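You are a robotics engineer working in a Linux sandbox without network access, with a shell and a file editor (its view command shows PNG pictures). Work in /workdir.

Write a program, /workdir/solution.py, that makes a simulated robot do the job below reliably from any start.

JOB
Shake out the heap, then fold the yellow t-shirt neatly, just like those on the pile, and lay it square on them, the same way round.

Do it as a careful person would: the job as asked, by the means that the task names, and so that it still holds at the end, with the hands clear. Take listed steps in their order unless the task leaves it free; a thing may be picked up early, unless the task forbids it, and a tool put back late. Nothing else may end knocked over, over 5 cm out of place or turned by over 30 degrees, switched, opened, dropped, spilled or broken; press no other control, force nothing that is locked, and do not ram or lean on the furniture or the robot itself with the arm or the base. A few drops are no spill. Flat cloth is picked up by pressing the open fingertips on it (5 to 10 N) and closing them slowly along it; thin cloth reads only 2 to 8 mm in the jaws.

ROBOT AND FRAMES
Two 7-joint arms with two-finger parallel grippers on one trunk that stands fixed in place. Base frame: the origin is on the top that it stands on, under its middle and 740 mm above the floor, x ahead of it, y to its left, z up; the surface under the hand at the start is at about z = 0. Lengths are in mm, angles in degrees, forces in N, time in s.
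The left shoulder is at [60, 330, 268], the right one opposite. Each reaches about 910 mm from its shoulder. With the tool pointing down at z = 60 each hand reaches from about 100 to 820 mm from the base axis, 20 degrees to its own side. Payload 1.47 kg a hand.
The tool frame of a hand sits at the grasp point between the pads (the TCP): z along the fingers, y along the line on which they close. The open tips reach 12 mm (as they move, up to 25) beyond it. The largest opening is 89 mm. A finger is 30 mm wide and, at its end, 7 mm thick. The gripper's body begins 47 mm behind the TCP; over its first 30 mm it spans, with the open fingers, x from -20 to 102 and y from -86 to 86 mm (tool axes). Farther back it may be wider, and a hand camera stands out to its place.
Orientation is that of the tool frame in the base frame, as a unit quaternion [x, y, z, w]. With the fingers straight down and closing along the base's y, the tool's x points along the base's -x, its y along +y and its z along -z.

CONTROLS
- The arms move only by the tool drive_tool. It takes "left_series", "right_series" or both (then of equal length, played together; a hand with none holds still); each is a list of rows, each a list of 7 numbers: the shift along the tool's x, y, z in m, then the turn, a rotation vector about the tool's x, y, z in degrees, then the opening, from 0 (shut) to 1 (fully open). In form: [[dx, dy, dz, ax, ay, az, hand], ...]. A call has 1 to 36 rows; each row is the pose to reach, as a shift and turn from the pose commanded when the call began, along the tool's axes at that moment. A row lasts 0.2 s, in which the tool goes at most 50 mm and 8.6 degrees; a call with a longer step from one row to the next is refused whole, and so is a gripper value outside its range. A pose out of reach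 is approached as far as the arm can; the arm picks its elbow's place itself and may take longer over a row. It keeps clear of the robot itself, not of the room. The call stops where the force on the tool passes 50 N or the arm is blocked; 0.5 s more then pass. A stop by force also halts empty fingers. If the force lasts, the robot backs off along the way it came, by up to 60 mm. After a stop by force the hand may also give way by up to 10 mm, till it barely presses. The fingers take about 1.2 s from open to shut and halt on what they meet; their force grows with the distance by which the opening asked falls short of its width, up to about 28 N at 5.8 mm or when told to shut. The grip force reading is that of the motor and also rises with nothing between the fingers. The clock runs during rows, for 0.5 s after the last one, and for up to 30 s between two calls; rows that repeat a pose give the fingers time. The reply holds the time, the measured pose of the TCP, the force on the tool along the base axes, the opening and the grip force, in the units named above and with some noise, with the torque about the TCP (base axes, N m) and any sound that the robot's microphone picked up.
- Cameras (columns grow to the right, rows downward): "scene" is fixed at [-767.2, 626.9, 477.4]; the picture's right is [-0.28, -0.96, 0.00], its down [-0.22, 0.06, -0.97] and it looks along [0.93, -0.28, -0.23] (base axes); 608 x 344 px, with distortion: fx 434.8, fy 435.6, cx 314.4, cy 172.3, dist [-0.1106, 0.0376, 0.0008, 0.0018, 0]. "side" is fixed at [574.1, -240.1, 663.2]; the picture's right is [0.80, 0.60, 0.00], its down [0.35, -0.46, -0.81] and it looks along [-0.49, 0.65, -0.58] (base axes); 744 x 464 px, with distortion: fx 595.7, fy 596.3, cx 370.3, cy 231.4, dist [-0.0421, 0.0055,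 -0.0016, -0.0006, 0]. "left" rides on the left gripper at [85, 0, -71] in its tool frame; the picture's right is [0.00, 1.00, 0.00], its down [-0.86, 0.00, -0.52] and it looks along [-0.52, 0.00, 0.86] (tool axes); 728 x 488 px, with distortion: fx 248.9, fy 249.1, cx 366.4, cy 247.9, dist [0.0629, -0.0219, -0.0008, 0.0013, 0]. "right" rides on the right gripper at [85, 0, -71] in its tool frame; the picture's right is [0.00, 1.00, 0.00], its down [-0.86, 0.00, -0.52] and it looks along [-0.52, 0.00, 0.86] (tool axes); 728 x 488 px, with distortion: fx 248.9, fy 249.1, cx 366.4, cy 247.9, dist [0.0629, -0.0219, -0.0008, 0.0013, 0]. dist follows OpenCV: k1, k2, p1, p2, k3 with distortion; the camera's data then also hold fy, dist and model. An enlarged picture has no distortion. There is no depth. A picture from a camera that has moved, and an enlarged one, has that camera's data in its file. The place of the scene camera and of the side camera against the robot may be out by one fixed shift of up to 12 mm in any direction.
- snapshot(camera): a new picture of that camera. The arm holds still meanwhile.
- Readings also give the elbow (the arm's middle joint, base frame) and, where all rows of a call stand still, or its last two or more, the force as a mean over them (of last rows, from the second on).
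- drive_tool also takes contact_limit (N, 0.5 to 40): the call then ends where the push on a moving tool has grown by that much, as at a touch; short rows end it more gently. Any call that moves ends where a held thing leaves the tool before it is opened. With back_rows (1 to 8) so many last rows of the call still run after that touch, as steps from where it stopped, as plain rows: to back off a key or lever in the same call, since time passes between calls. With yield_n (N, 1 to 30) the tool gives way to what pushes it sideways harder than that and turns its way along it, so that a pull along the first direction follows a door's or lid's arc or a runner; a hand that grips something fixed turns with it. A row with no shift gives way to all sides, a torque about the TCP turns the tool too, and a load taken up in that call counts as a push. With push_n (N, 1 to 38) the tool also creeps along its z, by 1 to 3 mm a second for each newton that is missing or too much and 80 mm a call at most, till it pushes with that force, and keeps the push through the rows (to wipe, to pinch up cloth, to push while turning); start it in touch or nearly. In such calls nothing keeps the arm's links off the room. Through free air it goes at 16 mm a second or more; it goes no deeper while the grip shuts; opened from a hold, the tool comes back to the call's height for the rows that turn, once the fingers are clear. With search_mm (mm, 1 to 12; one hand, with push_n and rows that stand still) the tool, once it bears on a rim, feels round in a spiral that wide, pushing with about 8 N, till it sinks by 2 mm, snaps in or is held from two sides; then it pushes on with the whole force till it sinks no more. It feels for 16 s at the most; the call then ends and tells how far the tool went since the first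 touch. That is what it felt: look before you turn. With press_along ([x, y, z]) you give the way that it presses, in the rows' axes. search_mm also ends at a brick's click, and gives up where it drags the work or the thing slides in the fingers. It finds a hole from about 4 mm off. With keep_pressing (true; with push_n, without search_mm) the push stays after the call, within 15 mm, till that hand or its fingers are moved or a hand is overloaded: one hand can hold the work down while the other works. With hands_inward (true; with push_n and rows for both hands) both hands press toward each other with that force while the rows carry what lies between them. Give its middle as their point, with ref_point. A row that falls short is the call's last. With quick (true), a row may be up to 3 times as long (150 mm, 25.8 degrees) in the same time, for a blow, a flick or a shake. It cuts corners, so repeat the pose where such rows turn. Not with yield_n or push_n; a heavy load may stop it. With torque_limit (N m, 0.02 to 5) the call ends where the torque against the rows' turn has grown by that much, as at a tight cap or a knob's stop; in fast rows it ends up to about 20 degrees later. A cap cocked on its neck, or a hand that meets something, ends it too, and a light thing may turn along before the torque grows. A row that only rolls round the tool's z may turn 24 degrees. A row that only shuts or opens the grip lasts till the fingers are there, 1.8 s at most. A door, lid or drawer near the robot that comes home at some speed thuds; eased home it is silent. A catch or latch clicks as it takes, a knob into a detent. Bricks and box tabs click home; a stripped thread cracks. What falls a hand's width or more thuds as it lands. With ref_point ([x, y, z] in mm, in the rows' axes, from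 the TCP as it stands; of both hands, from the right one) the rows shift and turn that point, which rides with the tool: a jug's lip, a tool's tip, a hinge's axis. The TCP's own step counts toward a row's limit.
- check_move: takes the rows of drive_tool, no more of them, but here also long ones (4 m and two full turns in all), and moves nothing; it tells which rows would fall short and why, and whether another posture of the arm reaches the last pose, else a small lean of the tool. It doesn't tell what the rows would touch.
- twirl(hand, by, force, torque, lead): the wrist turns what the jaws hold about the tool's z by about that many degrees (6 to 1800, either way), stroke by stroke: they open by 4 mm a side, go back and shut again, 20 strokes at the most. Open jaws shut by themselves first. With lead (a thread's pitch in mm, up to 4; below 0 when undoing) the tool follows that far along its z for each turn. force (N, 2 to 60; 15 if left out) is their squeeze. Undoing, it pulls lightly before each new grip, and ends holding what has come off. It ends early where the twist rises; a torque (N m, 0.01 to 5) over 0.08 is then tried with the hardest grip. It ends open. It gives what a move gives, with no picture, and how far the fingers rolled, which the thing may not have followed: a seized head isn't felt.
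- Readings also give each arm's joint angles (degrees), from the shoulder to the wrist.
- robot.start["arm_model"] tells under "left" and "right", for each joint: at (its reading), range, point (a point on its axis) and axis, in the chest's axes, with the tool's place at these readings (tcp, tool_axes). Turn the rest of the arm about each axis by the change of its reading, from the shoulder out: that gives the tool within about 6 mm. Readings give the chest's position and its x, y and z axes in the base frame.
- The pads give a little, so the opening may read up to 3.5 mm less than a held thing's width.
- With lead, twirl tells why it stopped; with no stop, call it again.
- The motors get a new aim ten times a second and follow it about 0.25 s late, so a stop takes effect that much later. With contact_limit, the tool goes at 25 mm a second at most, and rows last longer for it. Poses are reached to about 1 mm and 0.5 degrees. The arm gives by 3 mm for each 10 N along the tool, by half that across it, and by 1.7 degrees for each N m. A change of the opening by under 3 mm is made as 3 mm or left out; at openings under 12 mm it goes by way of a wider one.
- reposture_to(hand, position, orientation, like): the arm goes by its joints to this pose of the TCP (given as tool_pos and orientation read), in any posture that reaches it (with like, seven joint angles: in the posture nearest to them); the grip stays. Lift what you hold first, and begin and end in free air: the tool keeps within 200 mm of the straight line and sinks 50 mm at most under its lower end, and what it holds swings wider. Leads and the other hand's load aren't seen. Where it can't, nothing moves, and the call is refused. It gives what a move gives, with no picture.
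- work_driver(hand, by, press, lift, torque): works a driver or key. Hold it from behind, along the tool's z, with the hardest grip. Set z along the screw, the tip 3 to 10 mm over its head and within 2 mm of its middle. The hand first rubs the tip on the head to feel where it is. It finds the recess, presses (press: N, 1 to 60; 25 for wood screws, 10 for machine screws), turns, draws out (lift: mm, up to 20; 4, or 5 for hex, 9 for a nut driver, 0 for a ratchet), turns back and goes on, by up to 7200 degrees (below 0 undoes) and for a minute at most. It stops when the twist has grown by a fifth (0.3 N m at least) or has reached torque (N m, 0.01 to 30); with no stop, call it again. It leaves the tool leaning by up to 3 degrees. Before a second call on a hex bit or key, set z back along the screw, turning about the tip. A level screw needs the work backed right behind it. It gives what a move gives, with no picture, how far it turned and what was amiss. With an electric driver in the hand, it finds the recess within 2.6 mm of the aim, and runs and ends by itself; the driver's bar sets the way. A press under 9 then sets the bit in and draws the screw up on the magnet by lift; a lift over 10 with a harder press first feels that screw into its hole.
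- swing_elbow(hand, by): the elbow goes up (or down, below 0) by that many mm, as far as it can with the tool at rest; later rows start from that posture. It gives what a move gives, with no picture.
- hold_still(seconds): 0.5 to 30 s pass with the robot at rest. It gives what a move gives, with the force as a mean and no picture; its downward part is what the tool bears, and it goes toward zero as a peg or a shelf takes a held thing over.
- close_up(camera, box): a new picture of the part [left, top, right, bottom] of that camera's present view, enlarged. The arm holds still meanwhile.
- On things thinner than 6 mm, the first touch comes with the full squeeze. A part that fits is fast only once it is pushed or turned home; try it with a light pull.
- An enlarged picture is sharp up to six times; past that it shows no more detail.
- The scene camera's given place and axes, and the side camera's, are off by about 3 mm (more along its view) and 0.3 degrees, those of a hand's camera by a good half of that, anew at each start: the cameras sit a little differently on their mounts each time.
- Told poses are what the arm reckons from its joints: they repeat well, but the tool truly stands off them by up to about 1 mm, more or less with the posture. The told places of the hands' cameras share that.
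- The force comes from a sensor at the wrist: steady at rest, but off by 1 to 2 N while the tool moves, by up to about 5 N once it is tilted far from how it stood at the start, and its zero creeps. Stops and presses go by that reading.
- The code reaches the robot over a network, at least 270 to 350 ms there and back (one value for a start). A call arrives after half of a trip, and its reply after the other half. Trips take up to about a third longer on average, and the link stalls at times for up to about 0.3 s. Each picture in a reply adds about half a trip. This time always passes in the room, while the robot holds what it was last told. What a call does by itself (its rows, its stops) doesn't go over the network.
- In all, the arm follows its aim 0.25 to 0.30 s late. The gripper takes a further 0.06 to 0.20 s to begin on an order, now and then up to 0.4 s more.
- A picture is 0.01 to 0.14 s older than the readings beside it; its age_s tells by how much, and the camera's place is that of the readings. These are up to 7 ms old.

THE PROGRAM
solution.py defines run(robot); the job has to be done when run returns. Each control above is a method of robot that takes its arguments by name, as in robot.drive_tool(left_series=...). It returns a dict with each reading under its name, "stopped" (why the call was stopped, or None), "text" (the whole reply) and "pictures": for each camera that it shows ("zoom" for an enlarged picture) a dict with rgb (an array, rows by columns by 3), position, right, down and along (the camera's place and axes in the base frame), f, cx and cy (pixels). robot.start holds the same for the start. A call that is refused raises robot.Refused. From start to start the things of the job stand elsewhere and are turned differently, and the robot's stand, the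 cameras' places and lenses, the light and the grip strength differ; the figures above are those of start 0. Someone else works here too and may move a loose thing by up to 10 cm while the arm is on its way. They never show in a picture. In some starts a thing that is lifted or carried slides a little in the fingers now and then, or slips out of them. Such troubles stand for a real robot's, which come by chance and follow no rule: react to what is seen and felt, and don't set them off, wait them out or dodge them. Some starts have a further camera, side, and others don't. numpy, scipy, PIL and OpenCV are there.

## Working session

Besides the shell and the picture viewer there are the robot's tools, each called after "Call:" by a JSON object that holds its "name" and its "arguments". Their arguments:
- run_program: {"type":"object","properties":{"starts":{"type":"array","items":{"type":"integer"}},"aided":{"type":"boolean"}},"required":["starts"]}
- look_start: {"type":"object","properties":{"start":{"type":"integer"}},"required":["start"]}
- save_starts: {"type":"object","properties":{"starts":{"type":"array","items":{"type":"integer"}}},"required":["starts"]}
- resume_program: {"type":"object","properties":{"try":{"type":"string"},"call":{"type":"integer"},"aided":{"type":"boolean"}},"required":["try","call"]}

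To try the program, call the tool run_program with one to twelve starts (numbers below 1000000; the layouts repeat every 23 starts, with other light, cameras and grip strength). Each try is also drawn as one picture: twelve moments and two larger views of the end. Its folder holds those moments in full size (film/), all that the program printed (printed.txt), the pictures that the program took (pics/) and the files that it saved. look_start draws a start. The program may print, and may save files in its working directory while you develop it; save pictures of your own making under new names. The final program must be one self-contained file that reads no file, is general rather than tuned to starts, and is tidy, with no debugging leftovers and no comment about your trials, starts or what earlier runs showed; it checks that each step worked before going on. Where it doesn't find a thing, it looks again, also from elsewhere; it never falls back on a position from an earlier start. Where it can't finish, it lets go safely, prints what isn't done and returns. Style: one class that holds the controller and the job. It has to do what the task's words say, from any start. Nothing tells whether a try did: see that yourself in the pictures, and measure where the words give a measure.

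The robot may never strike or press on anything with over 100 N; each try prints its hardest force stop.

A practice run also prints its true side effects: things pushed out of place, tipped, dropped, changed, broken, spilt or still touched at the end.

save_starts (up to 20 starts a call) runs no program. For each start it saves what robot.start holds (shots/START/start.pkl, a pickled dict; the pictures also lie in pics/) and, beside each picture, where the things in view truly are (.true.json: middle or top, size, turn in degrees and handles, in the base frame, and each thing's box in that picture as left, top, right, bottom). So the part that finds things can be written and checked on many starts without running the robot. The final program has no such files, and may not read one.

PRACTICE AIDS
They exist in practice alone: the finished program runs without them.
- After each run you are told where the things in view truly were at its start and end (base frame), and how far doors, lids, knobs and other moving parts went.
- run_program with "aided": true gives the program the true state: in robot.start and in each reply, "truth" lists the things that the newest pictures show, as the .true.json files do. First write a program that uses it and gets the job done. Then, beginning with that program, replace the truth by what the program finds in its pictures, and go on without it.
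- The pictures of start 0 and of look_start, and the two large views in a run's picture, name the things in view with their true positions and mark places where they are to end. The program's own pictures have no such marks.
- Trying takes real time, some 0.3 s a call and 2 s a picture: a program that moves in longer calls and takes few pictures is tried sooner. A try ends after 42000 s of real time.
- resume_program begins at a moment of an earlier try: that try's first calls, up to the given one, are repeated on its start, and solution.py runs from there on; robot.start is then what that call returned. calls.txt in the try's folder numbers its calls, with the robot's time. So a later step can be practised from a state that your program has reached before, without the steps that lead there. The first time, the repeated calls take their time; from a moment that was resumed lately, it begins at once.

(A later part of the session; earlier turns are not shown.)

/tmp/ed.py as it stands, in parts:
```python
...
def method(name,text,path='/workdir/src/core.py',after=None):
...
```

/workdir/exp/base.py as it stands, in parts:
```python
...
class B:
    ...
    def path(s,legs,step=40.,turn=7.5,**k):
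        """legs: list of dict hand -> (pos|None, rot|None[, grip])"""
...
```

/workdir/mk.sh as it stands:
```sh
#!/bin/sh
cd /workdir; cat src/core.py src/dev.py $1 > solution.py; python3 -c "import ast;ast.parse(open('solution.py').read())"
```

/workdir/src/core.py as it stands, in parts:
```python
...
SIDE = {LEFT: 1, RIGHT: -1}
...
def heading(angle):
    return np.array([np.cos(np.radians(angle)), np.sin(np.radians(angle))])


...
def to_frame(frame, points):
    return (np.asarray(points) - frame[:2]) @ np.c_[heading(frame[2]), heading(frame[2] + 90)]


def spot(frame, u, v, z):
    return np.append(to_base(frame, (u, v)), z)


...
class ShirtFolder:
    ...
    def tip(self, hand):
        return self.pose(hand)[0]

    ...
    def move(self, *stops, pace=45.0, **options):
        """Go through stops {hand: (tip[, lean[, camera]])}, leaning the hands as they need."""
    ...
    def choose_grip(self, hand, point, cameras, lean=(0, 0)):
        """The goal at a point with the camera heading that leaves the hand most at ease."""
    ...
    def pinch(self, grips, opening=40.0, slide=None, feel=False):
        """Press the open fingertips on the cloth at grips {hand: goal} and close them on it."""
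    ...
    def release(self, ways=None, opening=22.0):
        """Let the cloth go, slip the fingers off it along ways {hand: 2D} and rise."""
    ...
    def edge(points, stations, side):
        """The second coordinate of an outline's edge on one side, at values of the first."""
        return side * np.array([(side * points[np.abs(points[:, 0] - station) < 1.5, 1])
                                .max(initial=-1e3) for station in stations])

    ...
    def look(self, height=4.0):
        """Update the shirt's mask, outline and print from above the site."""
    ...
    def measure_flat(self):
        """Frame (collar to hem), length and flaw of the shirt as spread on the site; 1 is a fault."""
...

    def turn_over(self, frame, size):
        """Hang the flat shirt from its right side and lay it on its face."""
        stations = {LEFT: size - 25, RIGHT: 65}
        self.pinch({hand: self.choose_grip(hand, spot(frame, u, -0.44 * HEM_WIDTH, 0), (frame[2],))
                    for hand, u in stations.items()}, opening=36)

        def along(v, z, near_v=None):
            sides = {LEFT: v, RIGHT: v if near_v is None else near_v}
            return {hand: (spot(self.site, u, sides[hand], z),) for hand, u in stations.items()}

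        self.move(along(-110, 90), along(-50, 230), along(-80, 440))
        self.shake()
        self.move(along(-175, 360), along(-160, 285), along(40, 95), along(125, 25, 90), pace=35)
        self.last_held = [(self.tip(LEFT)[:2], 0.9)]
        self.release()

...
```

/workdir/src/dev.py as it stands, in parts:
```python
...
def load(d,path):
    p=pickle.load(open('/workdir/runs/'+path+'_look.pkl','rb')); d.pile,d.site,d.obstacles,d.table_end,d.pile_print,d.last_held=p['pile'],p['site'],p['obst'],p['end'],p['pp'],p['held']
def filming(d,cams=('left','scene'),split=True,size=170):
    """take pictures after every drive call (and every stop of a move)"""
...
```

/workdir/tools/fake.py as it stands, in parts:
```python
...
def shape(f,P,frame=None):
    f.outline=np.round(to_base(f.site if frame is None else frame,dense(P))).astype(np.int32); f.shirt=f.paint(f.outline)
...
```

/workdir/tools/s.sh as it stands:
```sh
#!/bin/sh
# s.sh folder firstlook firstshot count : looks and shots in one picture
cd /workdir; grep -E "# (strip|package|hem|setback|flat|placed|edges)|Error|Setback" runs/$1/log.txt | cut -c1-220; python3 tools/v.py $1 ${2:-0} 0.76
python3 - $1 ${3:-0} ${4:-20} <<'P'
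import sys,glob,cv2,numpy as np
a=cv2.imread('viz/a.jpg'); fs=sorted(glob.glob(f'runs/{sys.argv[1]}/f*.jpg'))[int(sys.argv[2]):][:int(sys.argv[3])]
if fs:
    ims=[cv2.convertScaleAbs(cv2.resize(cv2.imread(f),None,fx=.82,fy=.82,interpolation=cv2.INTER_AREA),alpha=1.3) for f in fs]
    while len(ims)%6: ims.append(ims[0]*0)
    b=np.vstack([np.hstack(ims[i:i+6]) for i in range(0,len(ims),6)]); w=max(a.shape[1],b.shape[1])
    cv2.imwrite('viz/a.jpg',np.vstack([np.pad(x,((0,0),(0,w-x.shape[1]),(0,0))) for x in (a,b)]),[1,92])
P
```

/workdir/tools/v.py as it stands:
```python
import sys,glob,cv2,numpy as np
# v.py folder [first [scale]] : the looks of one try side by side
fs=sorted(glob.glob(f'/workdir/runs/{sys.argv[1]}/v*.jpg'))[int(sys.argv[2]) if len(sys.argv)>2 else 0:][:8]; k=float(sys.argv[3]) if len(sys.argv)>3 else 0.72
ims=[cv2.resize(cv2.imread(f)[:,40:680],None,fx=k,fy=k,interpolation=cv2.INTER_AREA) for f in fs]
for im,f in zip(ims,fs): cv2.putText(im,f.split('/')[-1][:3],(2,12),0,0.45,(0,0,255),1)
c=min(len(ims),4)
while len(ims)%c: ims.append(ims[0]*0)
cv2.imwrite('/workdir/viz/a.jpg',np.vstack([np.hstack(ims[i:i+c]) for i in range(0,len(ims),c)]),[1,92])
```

Call:
{"name": "resume_program", "arguments": {"try": "034_start6", "call": 174}}

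```text
start 6: the program ran to its end; ended at 452 s after 32 calls; force stops 0; side effects: none; picture: runs/035_start6/film.png
truly, at the start (base frame, mm): yellow t-shirt middle [263.0, 307.0, 28.0], its own corners (two of the hem, then the upper outer ends) [[198.0, 317.0, 2.0], [237.0, 234.0, 2.0], [271.0, 211.0, 1.0], [209.0, 383.0, 1.0]], the middle of its top edge [365.0, 298.0, 2.0], 20% lying open; address label middle [495.0, 90.0, 75.0], turned -90.0 degrees; folded yellow t-shirt middle [338.0, 601.0, 31.0], turned -90.0 degrees; label feeder middle [521.0, 90.0, 38.0], turned -90.0 degrees; folded yellow t-shirt middle [343.0, 600.0, 10.0], turned -90.0 degrees; brown carton left top flap middle [382.0, -75.0, 8.0], turned to 0.0 degrees (shut 90.0, open 0.0); brown carton left wall middle [295.0, -75.0, 8.0], turned to 2.0 degrees (shut 90.0, open 0.0); brown carton front top flap middle [386.0, -105.0, 2.0], turned to 0.0 degrees (shut 90.0, open 0.0); brown carton middle [295.0, -105.0, 2.0], turned -90.0 degrees; brown carton left bottom flap middle [208.0, -75.0, 8.0], turned to 0.0 degrees (shut 90.0, open 0.0); brown carton front bottom flap middle [204.0, -105.0, 2.0], turned to 0.0 degrees (shut 90.0, open 0.0)
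truly, at the end (base frame, mm): yellow t-shirt middle [337.0, 611.0, 59.0], its own corners (two of the hem, then the upper outer ends) [[430.0, 679.0, 47.0], [416.0, 533.0, 46.0], [373.0, 563.0, 58.0], [359.0, 682.0, 58.0]], the middle of its top edge [433.0, 603.0, 43.0], 26% lying open; brown carton back top flap middle [386.0, -265.0, 11.0], turned to 0.0 degrees (shut 90.0, open 0.0); brown carton back wall middle [295.0, -265.0, 11.0], turned to 178.0 degrees (shut 90.0, open 0.0); brown carton back bottom flap middle [204.0, -265.0, 11.0], turned to 0.0 degrees (shut 90.0, open 0.0); folded yellow t-shirt middle [338.0, 601.0, 31.0], turned -90.0 degrees; brown carton front top flap middle [386.0, -105.0, 2.0], turned to 0.0 degrees (shut 90.0, open 0.0); brown carton middle [295.0, -105.0, 2.0], turned -90.0 degrees; brown carton left top flap middle [382.0, -75.0, 8.0], turned to 0.0 degrees (shut 90.0, open 0.0); brown carton left wall middle [295.0, -75.0, 8.0], turned to 2.0 degrees (shut 90.0, open 0.0); folded yellow t-shirt middle [343.0, 600.0, 10.0], turned -90.0 degrees; brown carton front bottom flap middle [204.0, -105.0, 2.0], turned to 0.0 degrees (shut 90.0, open 0.0); brown carton left bottom flap middle [208.0, -75.0, 8.0], turned to 0.0 degrees (shut 90.0, open 0.0)
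truly, parts that move: brown carton left top flap turns from 90 (shut) to 0 (open) degrees: 0 at the start, 0 to 0 on the way, 0 at the end; brown carton left wall turns from 90 (shut) to 0 (open) degrees: 2 at the start, 2 to 2 on the way, 2 at the end; brown carton front top flap turns from 90 (shut) to 0 (open) degrees: 0 at the start, 0 to 0 on the way, 0 at the end; brown carton left bottom flap turns from 90 (shut) to 0 (open) degrees: 0 at the start, 0 to 0 on the way, 0 at the end; brown carton front bottom flap turns from 90 (shut) to 0 (open) degrees: 0 at the start, 0 to 0 on the way, 0 at the end; brown carton back top flap turns from 90 (shut) to 0 (open) degrees: 0 at the start, 0 to 0 on the way, 0 at the end; brown carton back wall turns from 90 (shut) to 0 (open) degrees: 178 at the start, 178 to 178 on the way, 178 at the end; brown carton back bottom flap turns from 90 (shut) to 0 (open) degrees: 0 at the start, 0 to 0 on the way, 0 at the end
```

```bash
cd /workdir && tools/s.sh 035_start6 0 0 24; cat runs/035_start6/log.txt | cut -c1-230
```

```text
[1 403s r1] # package frame=[418,309,11] size=[213,200] mark=[404,303,5]
[1 403s r1] # look v01_look area=39.7 print=1.0
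[1 403s r1] # package frame=[418,309,11] size=[213,200] mark=[404,303,5]
[1 403s r1] # >> stack 
[2 407s r4]   l[335,566,380]t12 F1 w88.8 r[350,-300,300]t0 F0 w88.8 [-41,-29,-4,118,6,82,-45] [6,-37,0,134,0,83,6] repos  
[3 407s r4] # pinch g={l:([362,393,0] [3,-15] 11.0) r:([398,209,0] [-3,15] 11.0)}
[4 409s r6]   l[362,393,190]t15 F0 w88.8 r[350,-301,300]t0 F0 w88.8 [-19,-29,-4,147,14,66,-17] [6,-37,0,134,0,83,6] repos  
[5 411s r8]   l[362,393,190]t15 F1 w88.8 r[397,209,189]t15 F0 w88.8 [-19,-29,-4,147,14,66,-17] [47,25,9,90,9,55,40] repos  
[6 413s r9]   l[362,392,95]t15 F1 w47.5 r[398,209,95]t15 F0 w47.3 [-16,-19,-5,157,18,47,-24] [47,31,9,98,9,42,37] drive  
[7 415s r18]   l[362,393,15]t15 F1 w48.0 r[397,210,15]t15 F1 w47.3 [-12,-4,-6,159,29,31,-34] [51,37,7,102,6,27,39] drive  
[8 417s r47]   l[367,372,13]t15 F5 w5.5 r[394,231,14]t15 F2 w4.3 [-10,-4,-4,159,32,29,-32] [52,40,6,98,5,29,41] drive push_n 
[9 419s r73]   l[370,373,68]t15 F1 w5.5 r[398,232,68]t15 F1 w4.1 [-13,-15,-4,158,22,40,-22] [48,37,9,92,8,41,38] drive  
[11 419s r89] # shot 1 
[12 422s r122]   l[386,372,187]t15 F1 w5.5 r[412,237,187]t15 F1 w4.1 [-15,-26,-3,145,15,63,-13] [48,32,9,81,7,58,41] drive  
[13 425s r186]   l[368,674,185]t0 F1 w5.3 r[367,535,188]t68 F1 w3.6 [-25,0,-23,120,0,60,-48] [68,74,8,41,8,-4,57] drive  
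[14 428s r229]   l[368,672,147]t0 F1 w5.3 r[367,534,147]t67 F0 w3.6 [-25,2,-23,124,1,53,-49] [64,81,21,36,5,-1,50] drive  
[15 428s r236] # shot 2 
[16 431s r285]   l[338,673,107]t0 F1 w5.3 r[339,534,107]t63 F0 w3.6 [-26,3,-25,132,1,46,-52] [74,81,-4,39,11,-3,64] drive  
[17 431s r292] # shot 3 
[18 433s r323]   l[309,676,76]t5 F1 w5.3 r[308,531,76]t62 F1 w3.6 [-27,1,-26,141,-4,34,-50] [73,80,6,45,10,-7,60] drive  
[19 433s r330] # shot 4 
[20 435s r360]   l[299,679,58]t5 F4 w5.3 r[298,528,57]t61 F2 w3.6 [-28,3,-26,142,-3,31,-52] [68,81,18,46,5,-6,55] drive  
[21 435s r369] # shot 5 
[22 438s r428]   l[299,680,60]t5 F1 w31.9 r[298,529,57]t61 F3 w31.9 [-28,3,-26,142,-2,31,-52] [67,81,19,46,5,-6,55] drive  
[23 438s r436] # shot 6 
[24 440s r469]   l[298,700,101]t25 F1 w31.9 r[298,506,101]t45 F1 w31.7 [-27,-6,-28,148,-48,24,-13] [71,66,5,52,13,18,60] drive  
[25 440s r470] # shot 7 
[26 442s r471]   l[297,700,171]t27 F1 w31.9 r[297,506,171]t45 F0 w31.7 [-26,-18,-25,147,-44,36,-18] [80,60,-10,53,8,23,72] drive  
[27 442s r472] # shot 8 
[28 445s r474]   l[297,701,171]t27 F1 w31.9 r[279,440,190]t27 F0 w88.8 [-26,-18,-25,146,-44,36,-18] [80,51,-10,55,6,48,72] drive  
[29 448s r476]   l[297,700,171]t27 F1 w31.9 r[350,-301,300]t0 F1 w88.8 [-26,-18,-25,146,-44,36,-18] [6,-37,0,134,0,83,6] repos  
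[30 449s r477]   l[298,576,190]t1 F1 w88.8 r[350,-301,300]t0 F1 w88.8 [-15,-28,-28,143,-14,62,-34] [6,-37,0,134,0,83,6] drive  
[31 451s r478]   l[335,566,380]t12 F1 w88.8 r[350,-301,300]t0 F1 w88.8 [-41,-29,-4,118,6,82,-45] [6,-37,0,134,0,83,6] repos  
[32 451s r479] end
```

View /workdir/viz/a.jpg

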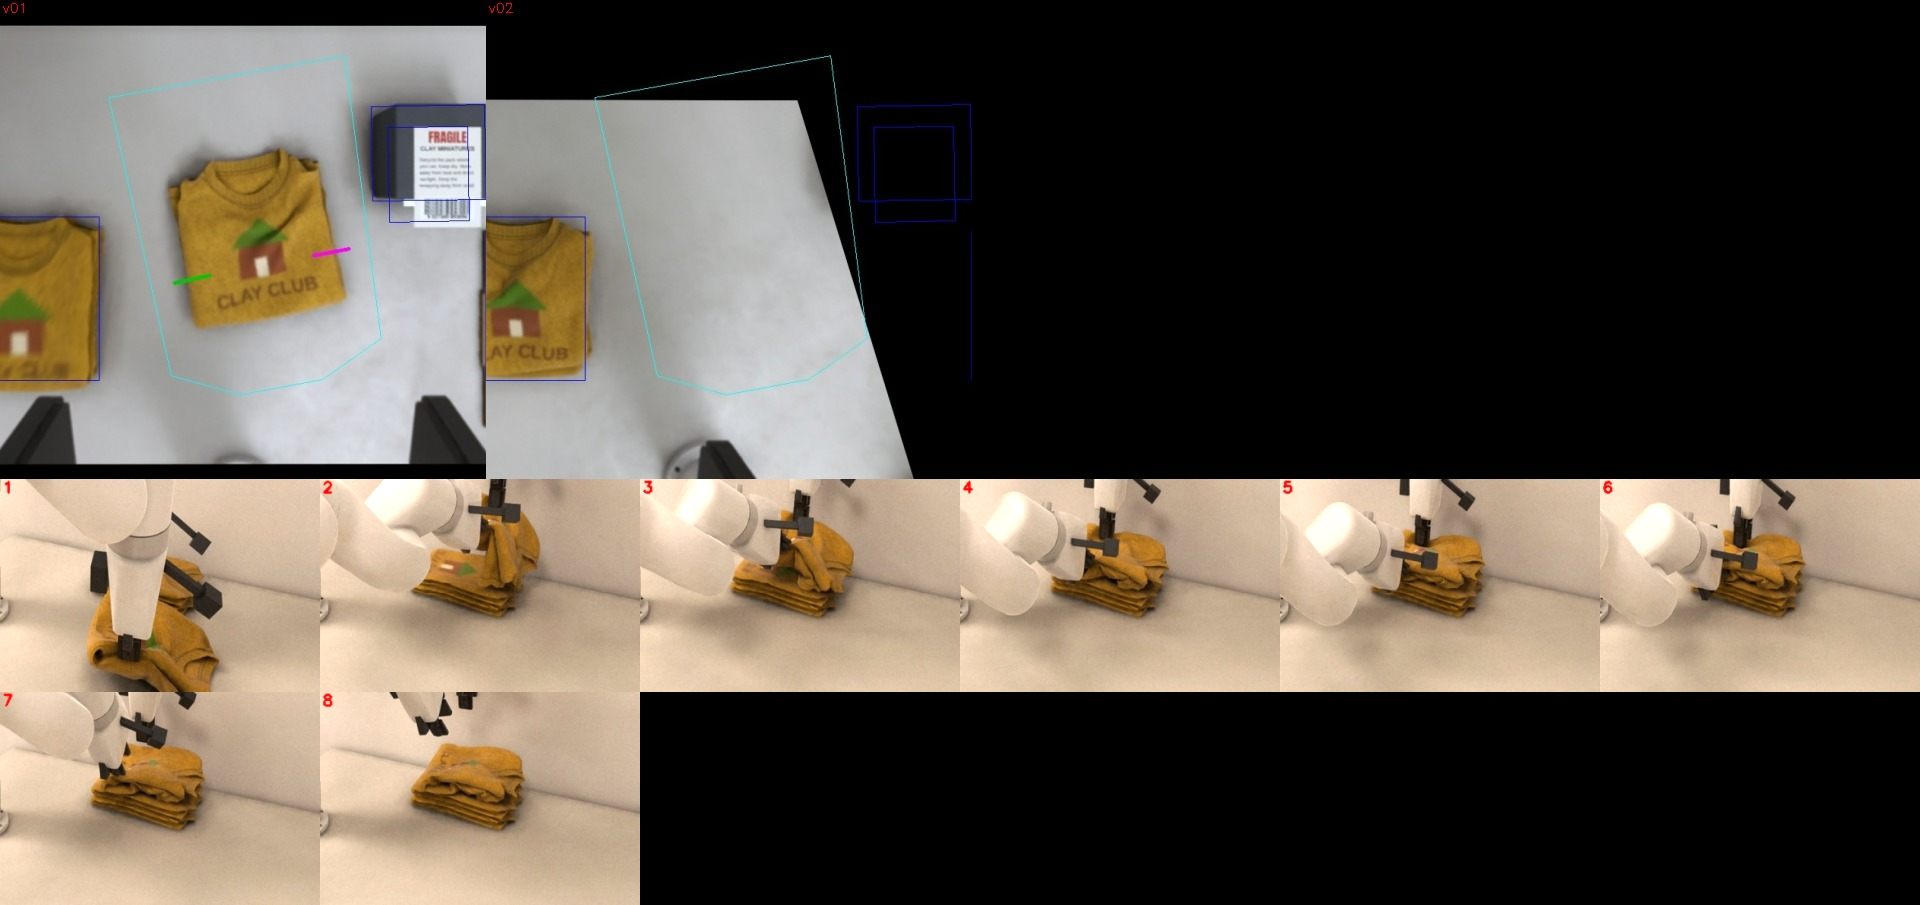

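View /workdir/runs/035_start6/film.png

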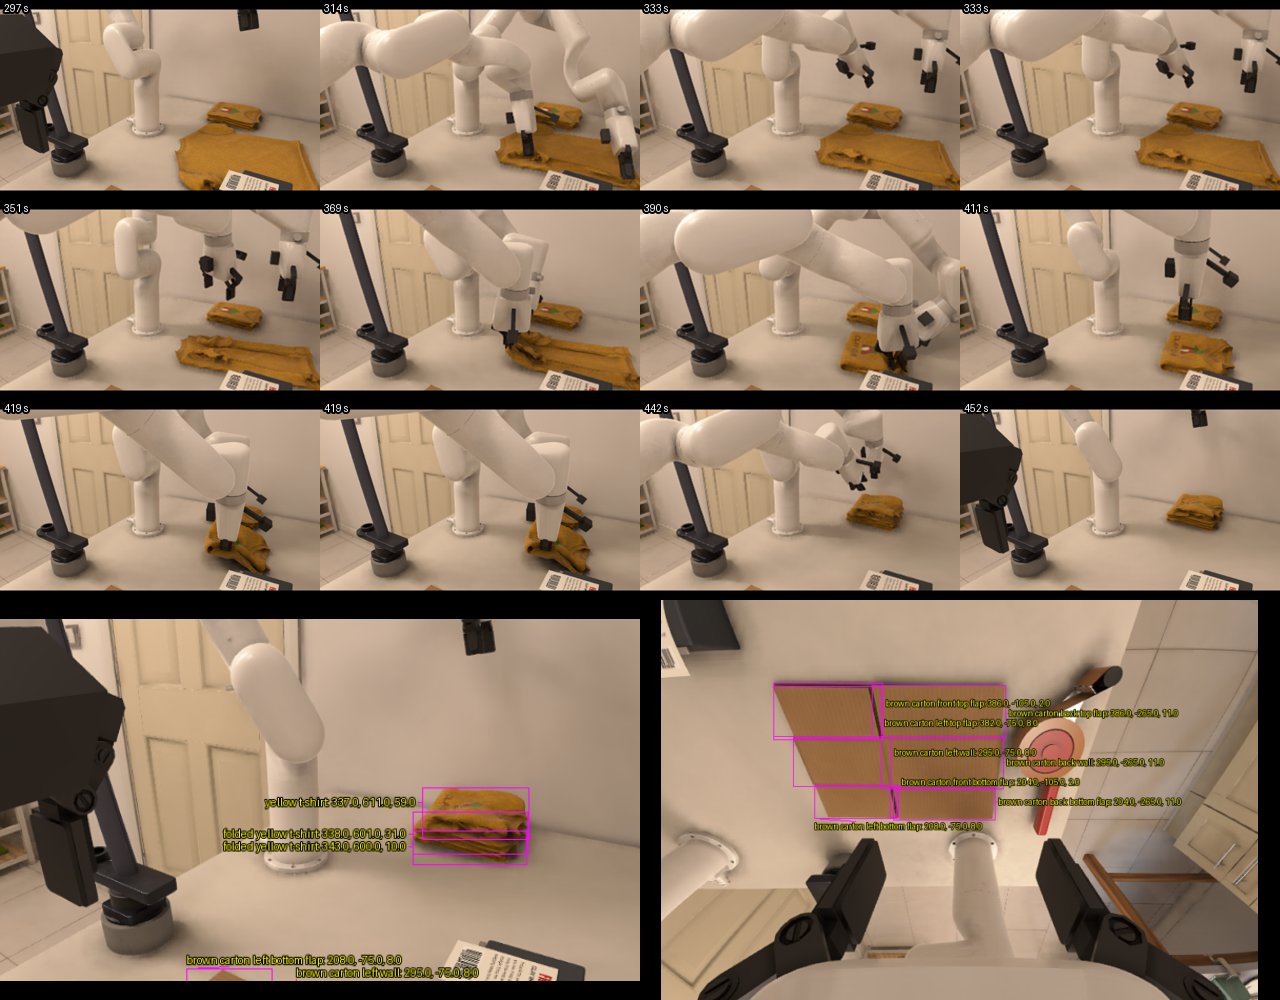

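```bash
cd /workdir && ls runs/035_start6 runs/035_start6/pics runs/035_start6/film; python3 -c "
import cv2,glob,numpy as np
fs=sorted(glob.glob('runs/035_start6/pics/*.png'))
a=cv2.imread(fs[-1]); b=cv2.imread(fs[1]); c=cv2.imread(fs[-2])
print(fs[-1],a.shape,b.shape,c.shape)
h=min(a.shape[0],b.shape[0])
im=np.hstack([a[:h],b[:h]])
c=cv2.resize(c,(int(c.shape[1]*h/c.shape[0]),h))
cv2.imwrite('viz/a.jpg',np.hstack([im,c])[:, :2400])
"
```

```text
runs/035_start6:
calls.txt
f01.jpg
f02.jpg
f03.jpg
f04.jpg
f05.jpg
f06.jpg
f07.jpg
f08.jpg
film
film.png
log.txt
pics
printed.txt
solution.py
v01_look.jpg
v01_look.pkl
v02_end.jpg

runs/035_start6/film:
00_297s.png
01_314s.png
02_333s.png
03_333s.png
04_351s.png
05_369s.png
06_390s.png
07_411s.png
08_419s.png
09_419s.png
10_442s.png
11_452s.png

runs/035_start6/pics:
214_zoom.json
214_zoom.png
215_zoom.json
215_zoom.png
217_zoom.json
217_zoom.png
225_scene.json
225_scene.png
226_zoom.json
226_zoom.png
230_zoom.json
230_zoom.png
232_zoom.json
232_zoom.png
234_zoom.json
234_zoom.png
236_zoom.json
236_zoom.png
238_zoom.json
238_zoom.png
240_zoom.json
240_zoom.png
243_zoom.json
243_zoom.png
248_zoom.json
248_zoom.png
runs/035_start6/pics/248_zoom.png (485, 728, 3) (485, 728, 3) (346, 608, 3)
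```

View /workdir/viz/a.jpg

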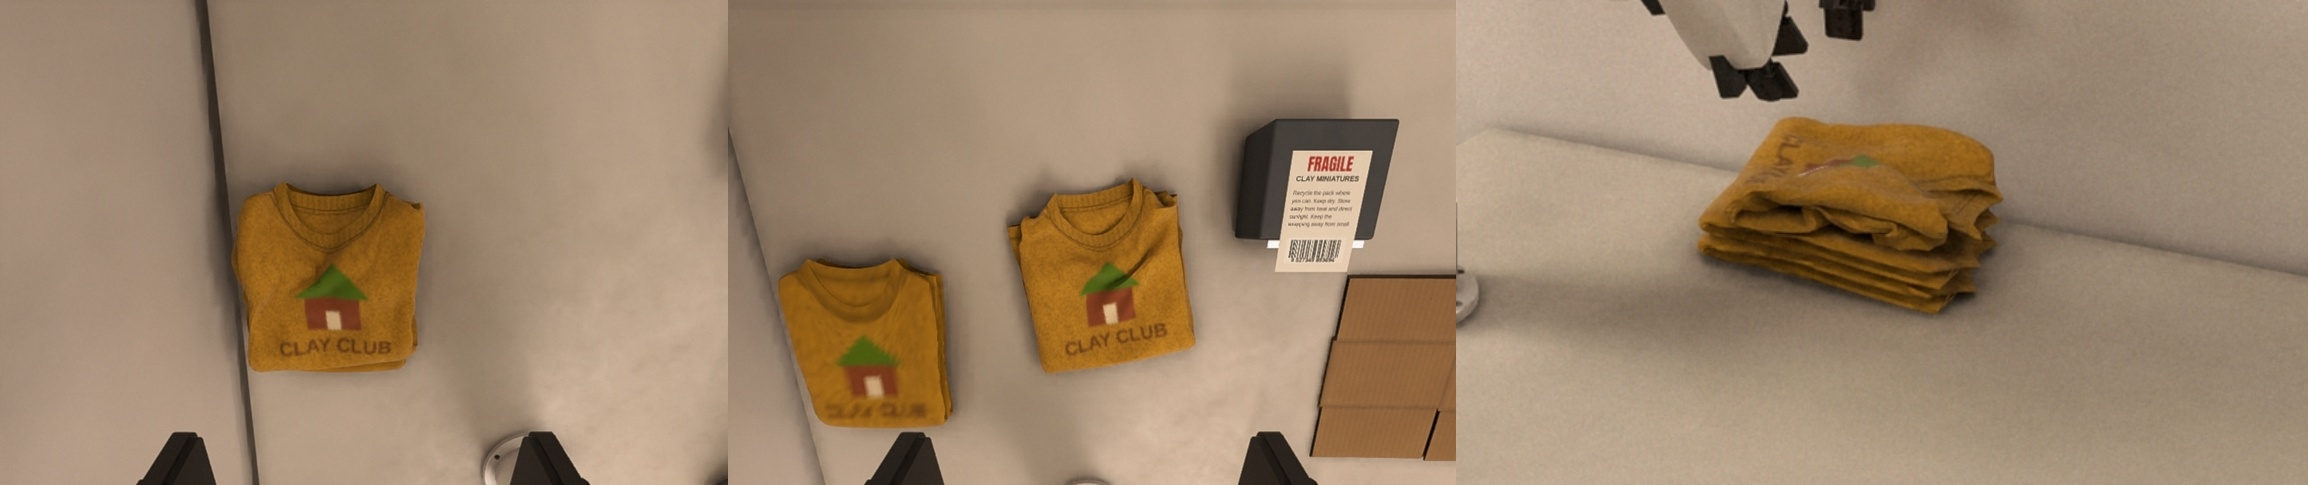

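```bash
cd /workdir && ls runs/034_start6 runs/034_start6/film; grep '#' runs/034_start6/log.txt | grep -v shot | cut -c1-220; cat tools/s.sh; python3 -c "
import cv2,glob,numpy as np
ims=[cv2.imread(f) for f in sorted(glob.glob('runs/034_start6/v*_look.jpg'))]
im=np.hstack([i[:,50:650] for i in ims])
b=[cv2.resize(cv2.imread(f)[150:344,300:608],None,fx=2,fy=2,interpolation=cv2.INTER_CUBIC) for f in sorted(glob.glob('runs/035_start6/film/*.png'))[0:8] ]
b=np.hstack([b[0],b[2],b[4],b[7]])
b=cv2.resize(b,(im.shape[1],int(b.shape[0]*im.shape[1]/b.shape[1])))
cv2.imwrite('viz/a.jpg',np.vstack([im,b]))
"
```

```text
runs/034_start6:
calls.txt
f01.jpg
f02.jpg
f03.jpg
f04.jpg
f05.jpg
f06.jpg
f07.jpg
f08.jpg
f09.jpg
f10.jpg
f11.jpg
f12.jpg
f13.jpg
f14.jpg
f15.jpg
f16.jpg
f17.jpg
f18.jpg
film
film.png
log.txt
pics
printed.txt
solution.py
v01_look.jpg
v01_look.pkl
v02_look.jpg
v02_look.pkl
v03_look.jpg
v03_look.pkl
v04_look.jpg
v04_look.pkl
v05_end.jpg

runs/034_start6/film:
00_297s.png
01_314s.png
02_333s.png
03_333s.png
04_351s.png
05_369s.png
06_370s.png
07_390s.png
08_411s.png
09_411s.png
10_434s.png
11_451s.png
[1 297s r1] # look v01_look area=133.7 print=0.0
[1 297s r1] # flat frame=[224,267,11] length=418.7 size=0.1 hem=0.0 sides=0.1 neck=0.3 collar=0.1 skew=0.4 slope=0.6 sleeves=-0.2
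[1 297s r1] # >> fold_side 
[1 297s r1] # pinch g={l:([634,205,0] [0,0] 11.2) r:([371,112,0] [0,0] 11.2)}
[14 326s r123] # look v02_look area=108.1 print=0.0
[14 326s r123] # strip low=-2.9 high=433.8 left=[145,193,203,213,158,158,158,158,158,157,157,156] right=[-92,-92,-91,-92,-92,-95,-99,-99,-98,-99,-97,-96]
[14 326s r123] # >> fold_side 
[14 326s r123] # pinch g={l:([579,483,0] [0,0] 11.2) r:([299,474,0] [0,0] 61.2)}
[27 355s r232] # look v03_look area=78.7 print=0.0
[27 355s r232] # strip low=1.3 high=433.4 left=[83,87,89,88,92,95,96,98,100,100,97,99] right=[-92,-91,-91,-92,-92,-95,-99,-99,-97,-98,-97,-96]
[27 355s r232] # >> fold_in_half 
[27 355s r232] # pinch g={l:([240,339,0] [1,-7] 71.9) r:([275,203,0] [-1,7] -63.1)}
[39 375s r350] # hem u=287.8
[58 403s r613] # look v04_look area=39.7 print=1.0
[58 403s r613] # package frame=[418,309,11] size=[213,200] mark=[404,303,5]
[58 403s r613] # >> stack 
[60 406s r616] # pinch g={l:([400,400,0] [3,-15] 11.0) r:([435,217,0] [-3,15] 11.0)}
#!/bin/sh
# s.sh folder firstlook firstshot count : looks and shots in one picture
cd /workdir; grep -E "# (strip|package|hem|setback|flat|placed|edges)|Error|Setback" runs/$1/log.txt | cut -c1-220; python3 tools/v.py $1 ${2:-0} 0.76
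python3 - $1 ${3:-0} ${4:-20} <<'P'
import sys,glob,cv2,numpy as np
a=cv2.imread('viz/a.jpg'); fs=sorted(glob.glob(f'runs/{sys.argv[1]}/f*.jpg'))[int(sys.argv[2]):][:int(sys.argv[3])]
if fs:
    ims=[cv2.convertScaleAbs(cv2.resize(cv2.imread(f),None,fx=.82,fy=.82,interpolation=cv2.INTER_AREA),alpha=1.3) for f in fs]
    while len(ims)%6: ims.append(ims[0]*0)
    b=np.vstack([np.hstack(ims[i:i+6]) for i in range(0,len(ims),6)]); w=max(a.shape[1],b.shape[1])
    cv2.imwrite('viz/a.jpg',np.vstack([np.pad(x,((0,0),(0,w-x.shape[1]),(0,0))) for x in (a,b)]),[1,92])
P
```

View /workdir/viz/a.jpg

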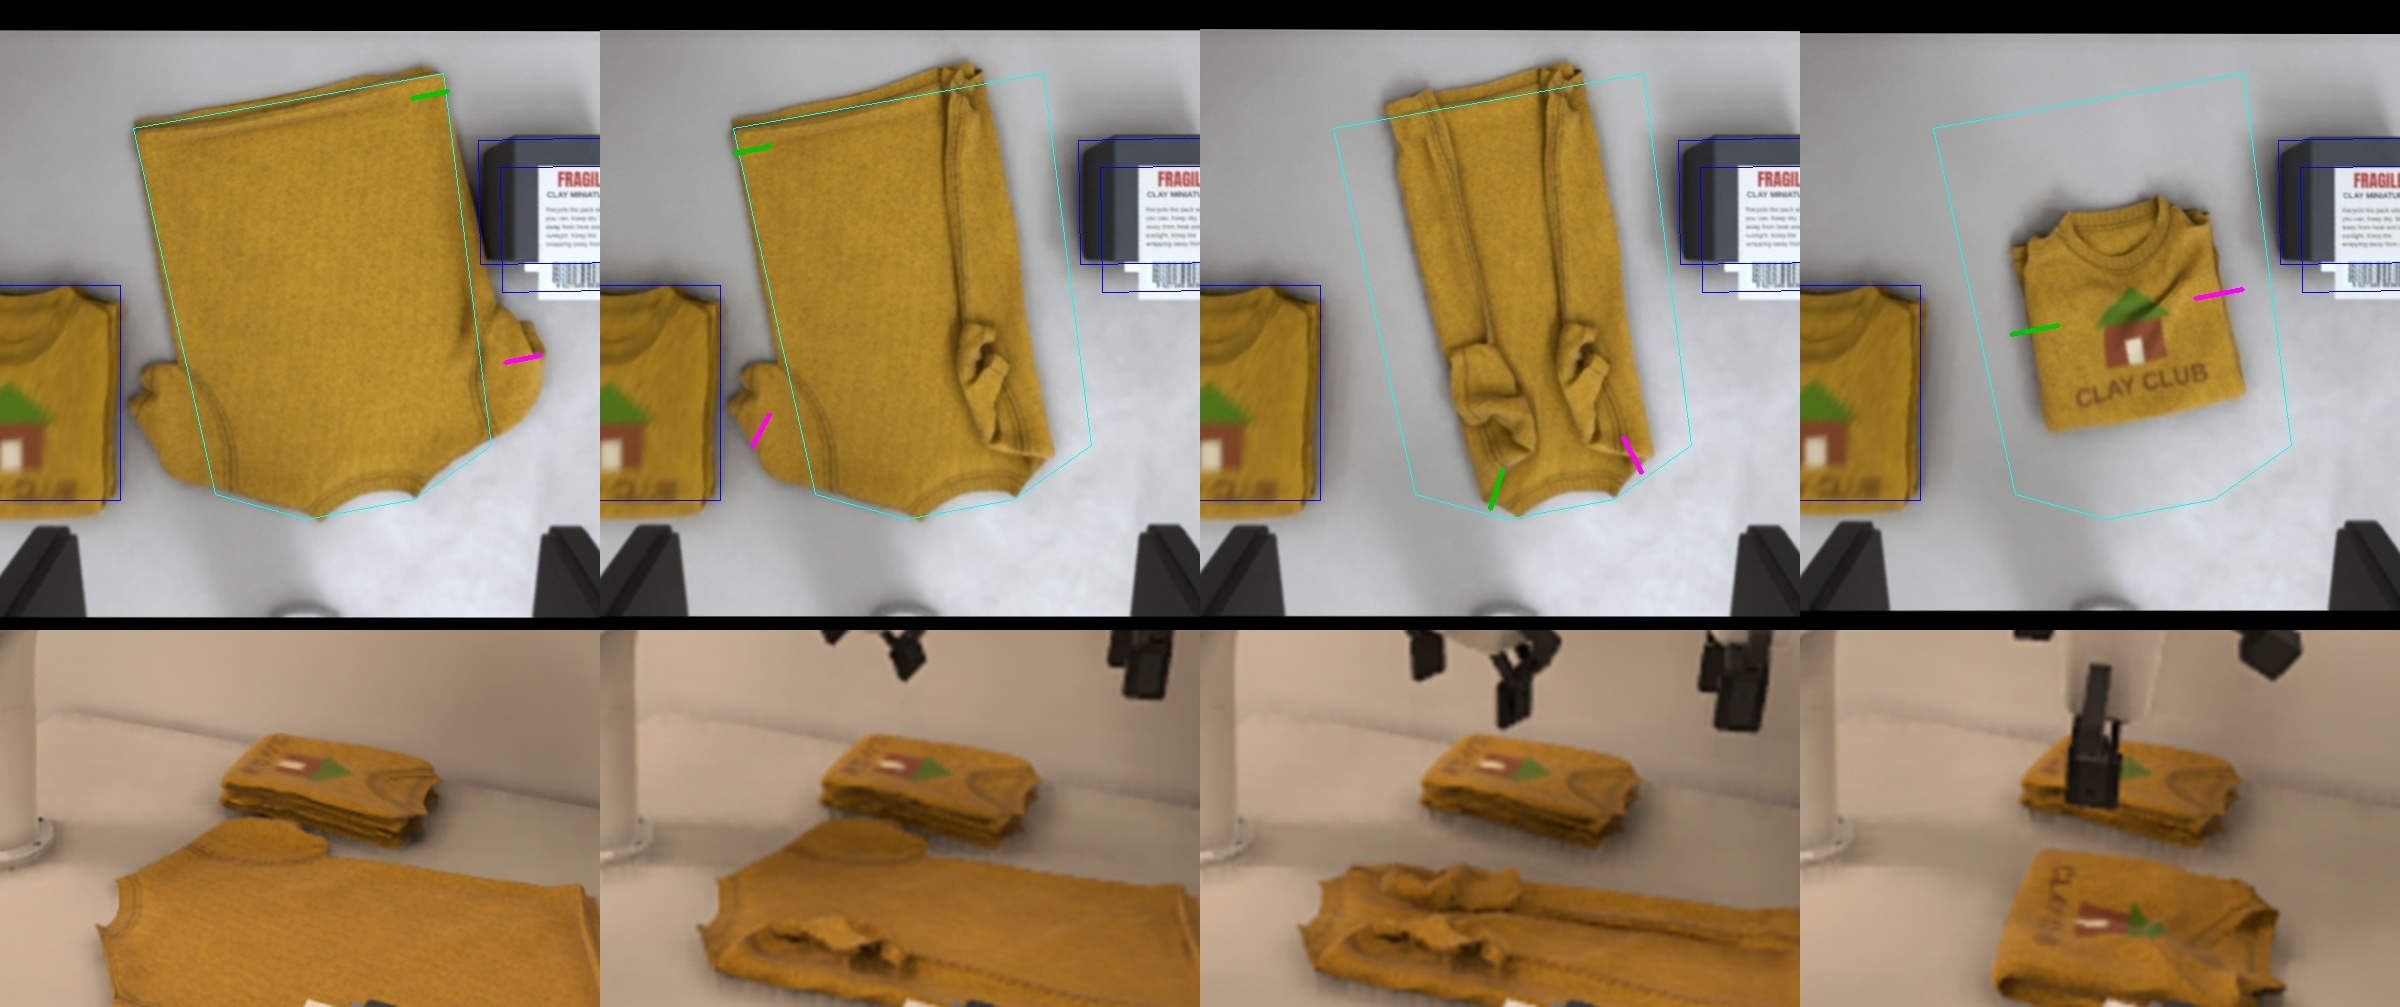

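```bash
cd /workdir && cat tools/rows.py tools/seq.py | head -60; ls runs | tail -40 | tr '\n' ' '; grep -h "truth" runs/029_start6/log.txt | cut -c1-200; python3 - <<'P'
import pickle,json,glob
d=json.load(open(glob.glob('shots/6/pics/*left.true.json')[0])) if glob.glob('shots/6/pics/*left.true.json') else None
t=d['things'] if isinstance(d,dict) else d
for x in t:
    if 'shirt' in x['name']: print(x)
P
```

```text
import sys,glob,cv2,numpy as np
# rows.py run starts [first [cols [width]]]
run=sys.argv[1]; first=int(sys.argv[3]) if len(sys.argv)>3 else 2; cols=int(sys.argv[4]) if len(sys.argv)>4 else 7; w=int(sys.argv[5]) if len(sys.argv)>5 else 270; rows=[]
for s in sys.argv[2].split(','):
    fs=sorted(glob.glob(f'/workdir/runs/{run}_start{s}/v*.jpg')); fs=fs[first:][:cols] if first>=0 else fs[first:]; ims=[]
    for f in fs:
        im=cv2.imread(f); im=im[:,40:680]; im=cv2.resize(im,(w,int(w*630/640)),interpolation=cv2.INTER_AREA); cv2.putText(im,s+' '+f.split('/')[-1][:3],(2,12),0,0.45,(0,0,255),1); ims.append(im)
    while len(ims)<cols: ims.append(np.zeros((int(w*630/640),w,3),np.uint8))
    rows.append(np.hstack(ims))
cv2.imwrite('/workdir/viz/a.jpg',np.vstack(rows),[1,92])
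import sys,re,glob
for d in sorted(glob.glob(f'/workdir/runs/{sys.argv[1]}_start*'),key=lambda d:int(d.split('start')[1])):
    L=open(d+'/log.txt').read().split('\n'); out=[]
    for l in L:
        m=re.search(r'# >> (\w+)',l)
        if m: out.append(m[1].replace('shake_','').replace('by_',''))
        m=re.search(r'open=([\d.]+)',l)
        if m and out and '%' not in out[-1]: out[-1]+=f'{float(m[1])*100:.0f}%'
        m=re.search(r'# setback (.{0,45})',l)
        if m: out.append('!!'+m[1])
    print(d.split('start')[1],re.findall(r'r(\d+)\]',L[-2])[-1:],' '.join(out))
012_start7 013_start7 014_start7 015_start7 016_start7 017_start7 018_start7 019_start7 020_start7 021_start7 022_start7 023_start7 024_start7 025_start7 026_start10 026_start12 026_start2 027_start10 027_start12 027_start2 027_start3 028_start7 029_start0 029_start10 029_start12 029_start14 029_start17 029_start19 029_start2 029_start21 029_start3 029_start5 029_start6 029_start9 030_start6 031_start6 032_start6 033_start6 034_start6 035_start6 [10 20s r19] # truth own=[[198,317,2],[237,234,2],[271,211,1],[209,383,1]] neck=[365,298,2] open=0.2 top=73.0
[12 24s r23] # truth own=[[198,317,2],[237,234,2],[271,211,1],[209,383,1]] neck=[365,298,2] open=0.2 top=73.0
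[25 60s r538] # truth own=[[351,231,1],[326,209,23],[505,218,11],[392,318,1]] neck=[497,372,2] open=0.3 top=58.0
[38 93s r984] # truth own=[[282,254,3],[423,309,30],[599,377,36],[365,288,1]] neck=[568,314,2] open=0.3 top=49.0
[51 122s r1303] # truth own=[[641,375,18],[582,264,2],[359,312,1],[370,346,35]] neck=[429,267,1] open=0.4 top=50.0
[67 168s r1884] # truth own=[[185,369,2],[262,156,6],[513,181,1],[425,447,1]] neck=[557,399,2] open=0.8 top=32.0
[83 212s r2231] # truth own=[[587,383,2],[526,168,9],[270,129,13],[367,497,1]] neck=[241,374,7] open=0.8 top=36.0
[99 251s r2719] # truth own=[[447,447,7],[500,167,2],[244,16,11],[191,454,15]] neck=[274,237,2] open=0.7 top=40.0
[116 297s r3102] # truth own=[[610,500,3],[652,208,4],[389,118,7],[312,466,1]] neck=[236,265,2] open=0.9 top=35.0
    fl=d.spread(); d.folding=1; d.fold(*fl); fr,half,mark=d.measure_package(); d.stack(fr,half); d.photograph_pile(d.pile[0]); d.draw('end',50,False); d.truth()
{'name': 'yellow t-shirt', 'centre': [263.0, 307.0, 28.0], 'corners': [[261.0, 195.0, 11.0], [385.0, 273.0, 8.0], [255.0, 406.0, 38.0], [163.0, 373.0, 13.0]], 'top_z': 73.0, 'own_corners': [[198.0, 317.0, 2.0], [237.0, 234.0, 2.0], [271.0, 211.0, 1.0], [209.0, 383.0, 1.0]], 'lies_open': 0.2, 'neck': [365.0, 298.0, 2.0], 'box': [70, -40, 265, 168]}
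{'name': 'folded yellow t-shirt', 'centre': [338.0, 601.0, 31.0], 'size': [189.0, 229.0, 21.0], 'yaw': -90.0, 'tilt': 0, 'foot_top_z': [21.0, 42.0], 'box': [345, 32, 487, 210]}
{'name': 'folded yellow t-shirt', 'centre': [343.0, 600.0, 10.0], 'size': [189.0, 229.0, 21.0], 'yaw': -90.0, 'tilt': 0, 'foot_top_z': [-2.0, 22.0]}
```

```bash
cd /workdir && python3 tools/seq.py 029; python3 - <<'P'
import cv2,glob,numpy as np,re
# all looks with large area
out=[]
for d in sorted(glob.glob('runs/02[679]_start*')):
    L=open(d+'/log.txt').read().split('\n')
    for i,l in enumerate(L):
        m=re.search(r'look (v\d+_look) area=([\d.]+)',l)
        if m and float(m[2])>122: out.append((d,m[1],float(m[2])))
print(len(out))
ims=[]
for d,v,a in out[:21]:
    im=cv2.imread(f'{d}/{v}.jpg')[:,30:690]; im=cv2.resize(im,(330,315),interpolation=cv2.INTER_AREA); cv2.putText(im,f'{d[5:]} {v[:3]} {a:.0f}',(2,12),0,0.45,(0,0,255),1); ims.append(im)
while len(ims)%7: ims.append(ims[0]*0)
cv2.imwrite('viz/a.jpg',np.vstack([np.hstack(ims[i:i+7]) for i in range(0,len(ims),7)]),[1,92])
P
```

```text
0 ['3060'] heap30% pair60% hem90% hem !!the cloth slipped from the right hand  set_down30% heap20% corner40%
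2 ['3171'] heap30% corner30% pair60% hem80% corner30% pair60% hem90%
3 ['1528'] heap30% corner30% pair !!stopped in row 4 (left hand): the arm was blo set_down
5 ['3045'] heap30% corner40% pair40% pair !!the left hand fell short  set_down80% heap20% corner40% pair60%
6 ['3102'] heap30% corner30% corner40% pair80% pair80% pair70% hem90%
9 ['1531'] heap30% corner30% pair !!stopped in row 3 (left hand): the arm was blo set_down
10 ['3016'] heap30% hem60% pair60% hem90% corner30% pair60%
12 ['1496'] heap30% corner50% pair70% pair !!the left hand fell short  set_down
14 ['3142'] heap30% pair70% hem80% pair70% pair70% pair !!the cloth slipped from the left hand  set_down30% heap20%
17 ['3074'] heap30% corner30% pair40% hem70% pair60% hem !!no room for the right hand  set_down60% heap30% corner50%
19 ['3034'] heap30% pair !!the left hand fell short  set_down50% heap20% corner !!stopped in row 4 (left hand): the arm was blo set_down40% heap20% hem30% corner !!stopped in row 3 (left hand): the force on th set_down30%
21 ['1234'] heap30% pair !!stopped in row 4 (left hand): the arm was blo set_down
5
```

View /workdir/viz/a.jpg

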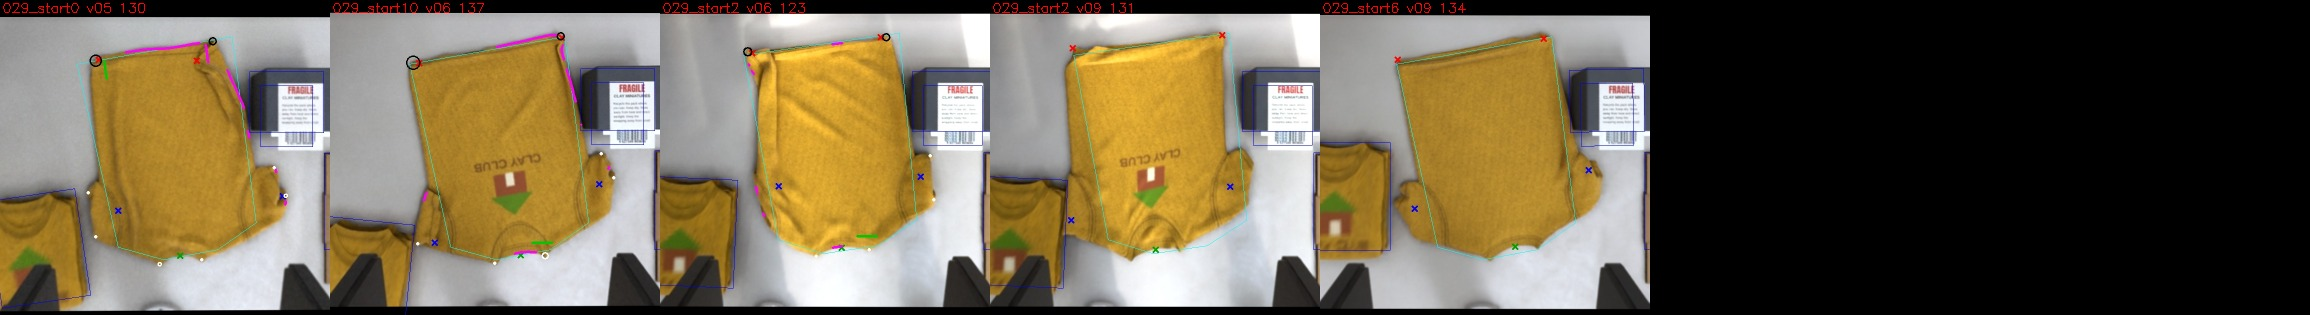

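```bash
cd /workdir && cat tools/ed.py && python3 - <<'P'
import sys; sys.path.insert(0,'tools')
from ed import *
method('spread_sleeves','''    def spread_sleeves(self, frame):
        """Draw the shoulders in, so that the cuffs roll out from under, and slide them back out."""
        ahead, across = heading(frame[2]), heading(frame[2] + 90)
        shoulders = dict(zip(HANDS, self.edge(to_frame(frame, self.outline)[:, ::-1], (135, -135), -1)))
        self.pinch({hand: self.choose_grip(hand, spot(frame, shoulders[hand] + 12, 130 * SIDE[hand], 0),
                                           frame[2] + SIDE[hand] * np.array([70, 55]))
                    for hand in HANDS}, opening=36, slide={hand: 14 * ahead for hand in HANDS})
        starts = {hand: self.tip(hand)[:2] for hand in HANDS}

        def drawn(inward, z, back=0):
            return {hand: (np.append(starts[hand] - inward * SIDE[hand] * across - back * ahead, z),
                           -inward / 8 * SIDE[hand] * across) for hand in HANDS}

        self.move(drawn(10, 60), drawn(55, 60), pace=25)
        self.move(drawn(65, 8), pace=20)
        self.move(drawn(30, 8, 5), drawn(-3, 8, 12), pace=15)
        self.release({hand: -ahead for hand in HANDS})
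''',after='turn_over')
P
cat > src/t2.py <<'E'
def script(d):
    load(d,'029_start6/v09'); d.look(); fr,size,flaw=d.measure_flat()
    filming(d,cams=('left','scene'),size=200); d.focus=np.array([320,290,30]); d.spread_sleeves(fr); d.look(); d.measure_flat()
E
./mk.sh src/t2.py; grep -n "def spread_sleeves" src/core.py
```

```text
import re
def edit(pairs,path='/workdir/src/core.py'):
    s=open(path).read()
    for a,b in pairs:
        assert s.count(a)==1,(s.count(a),a)
        s=s.replace(a,b)
    open(path,'w').write(s)
def method(name,text,path='/workdir/src/core.py',after=None):
    s=open(path).read()
    pat=lambda n: re.search(r'^(    @staticmethod\n)?    def '+n+r'\(.*?(?=^    def |^    @static|^    # -----|^\S)',s,re.S|re.M)
    m=pat(name); text=text.strip('\n')+'\n\n' if text.strip() else ''
    if m:
        if s[m.end()]!=' ': text+='\n'
        s=s[:m.start()]+text+s[m.end():]
    else: m=pat(after); s=s[:m.end()]+text+s[m.end():]
    open(path,'w').write(s)
882:    def spread_sleeves(self, frame):
```

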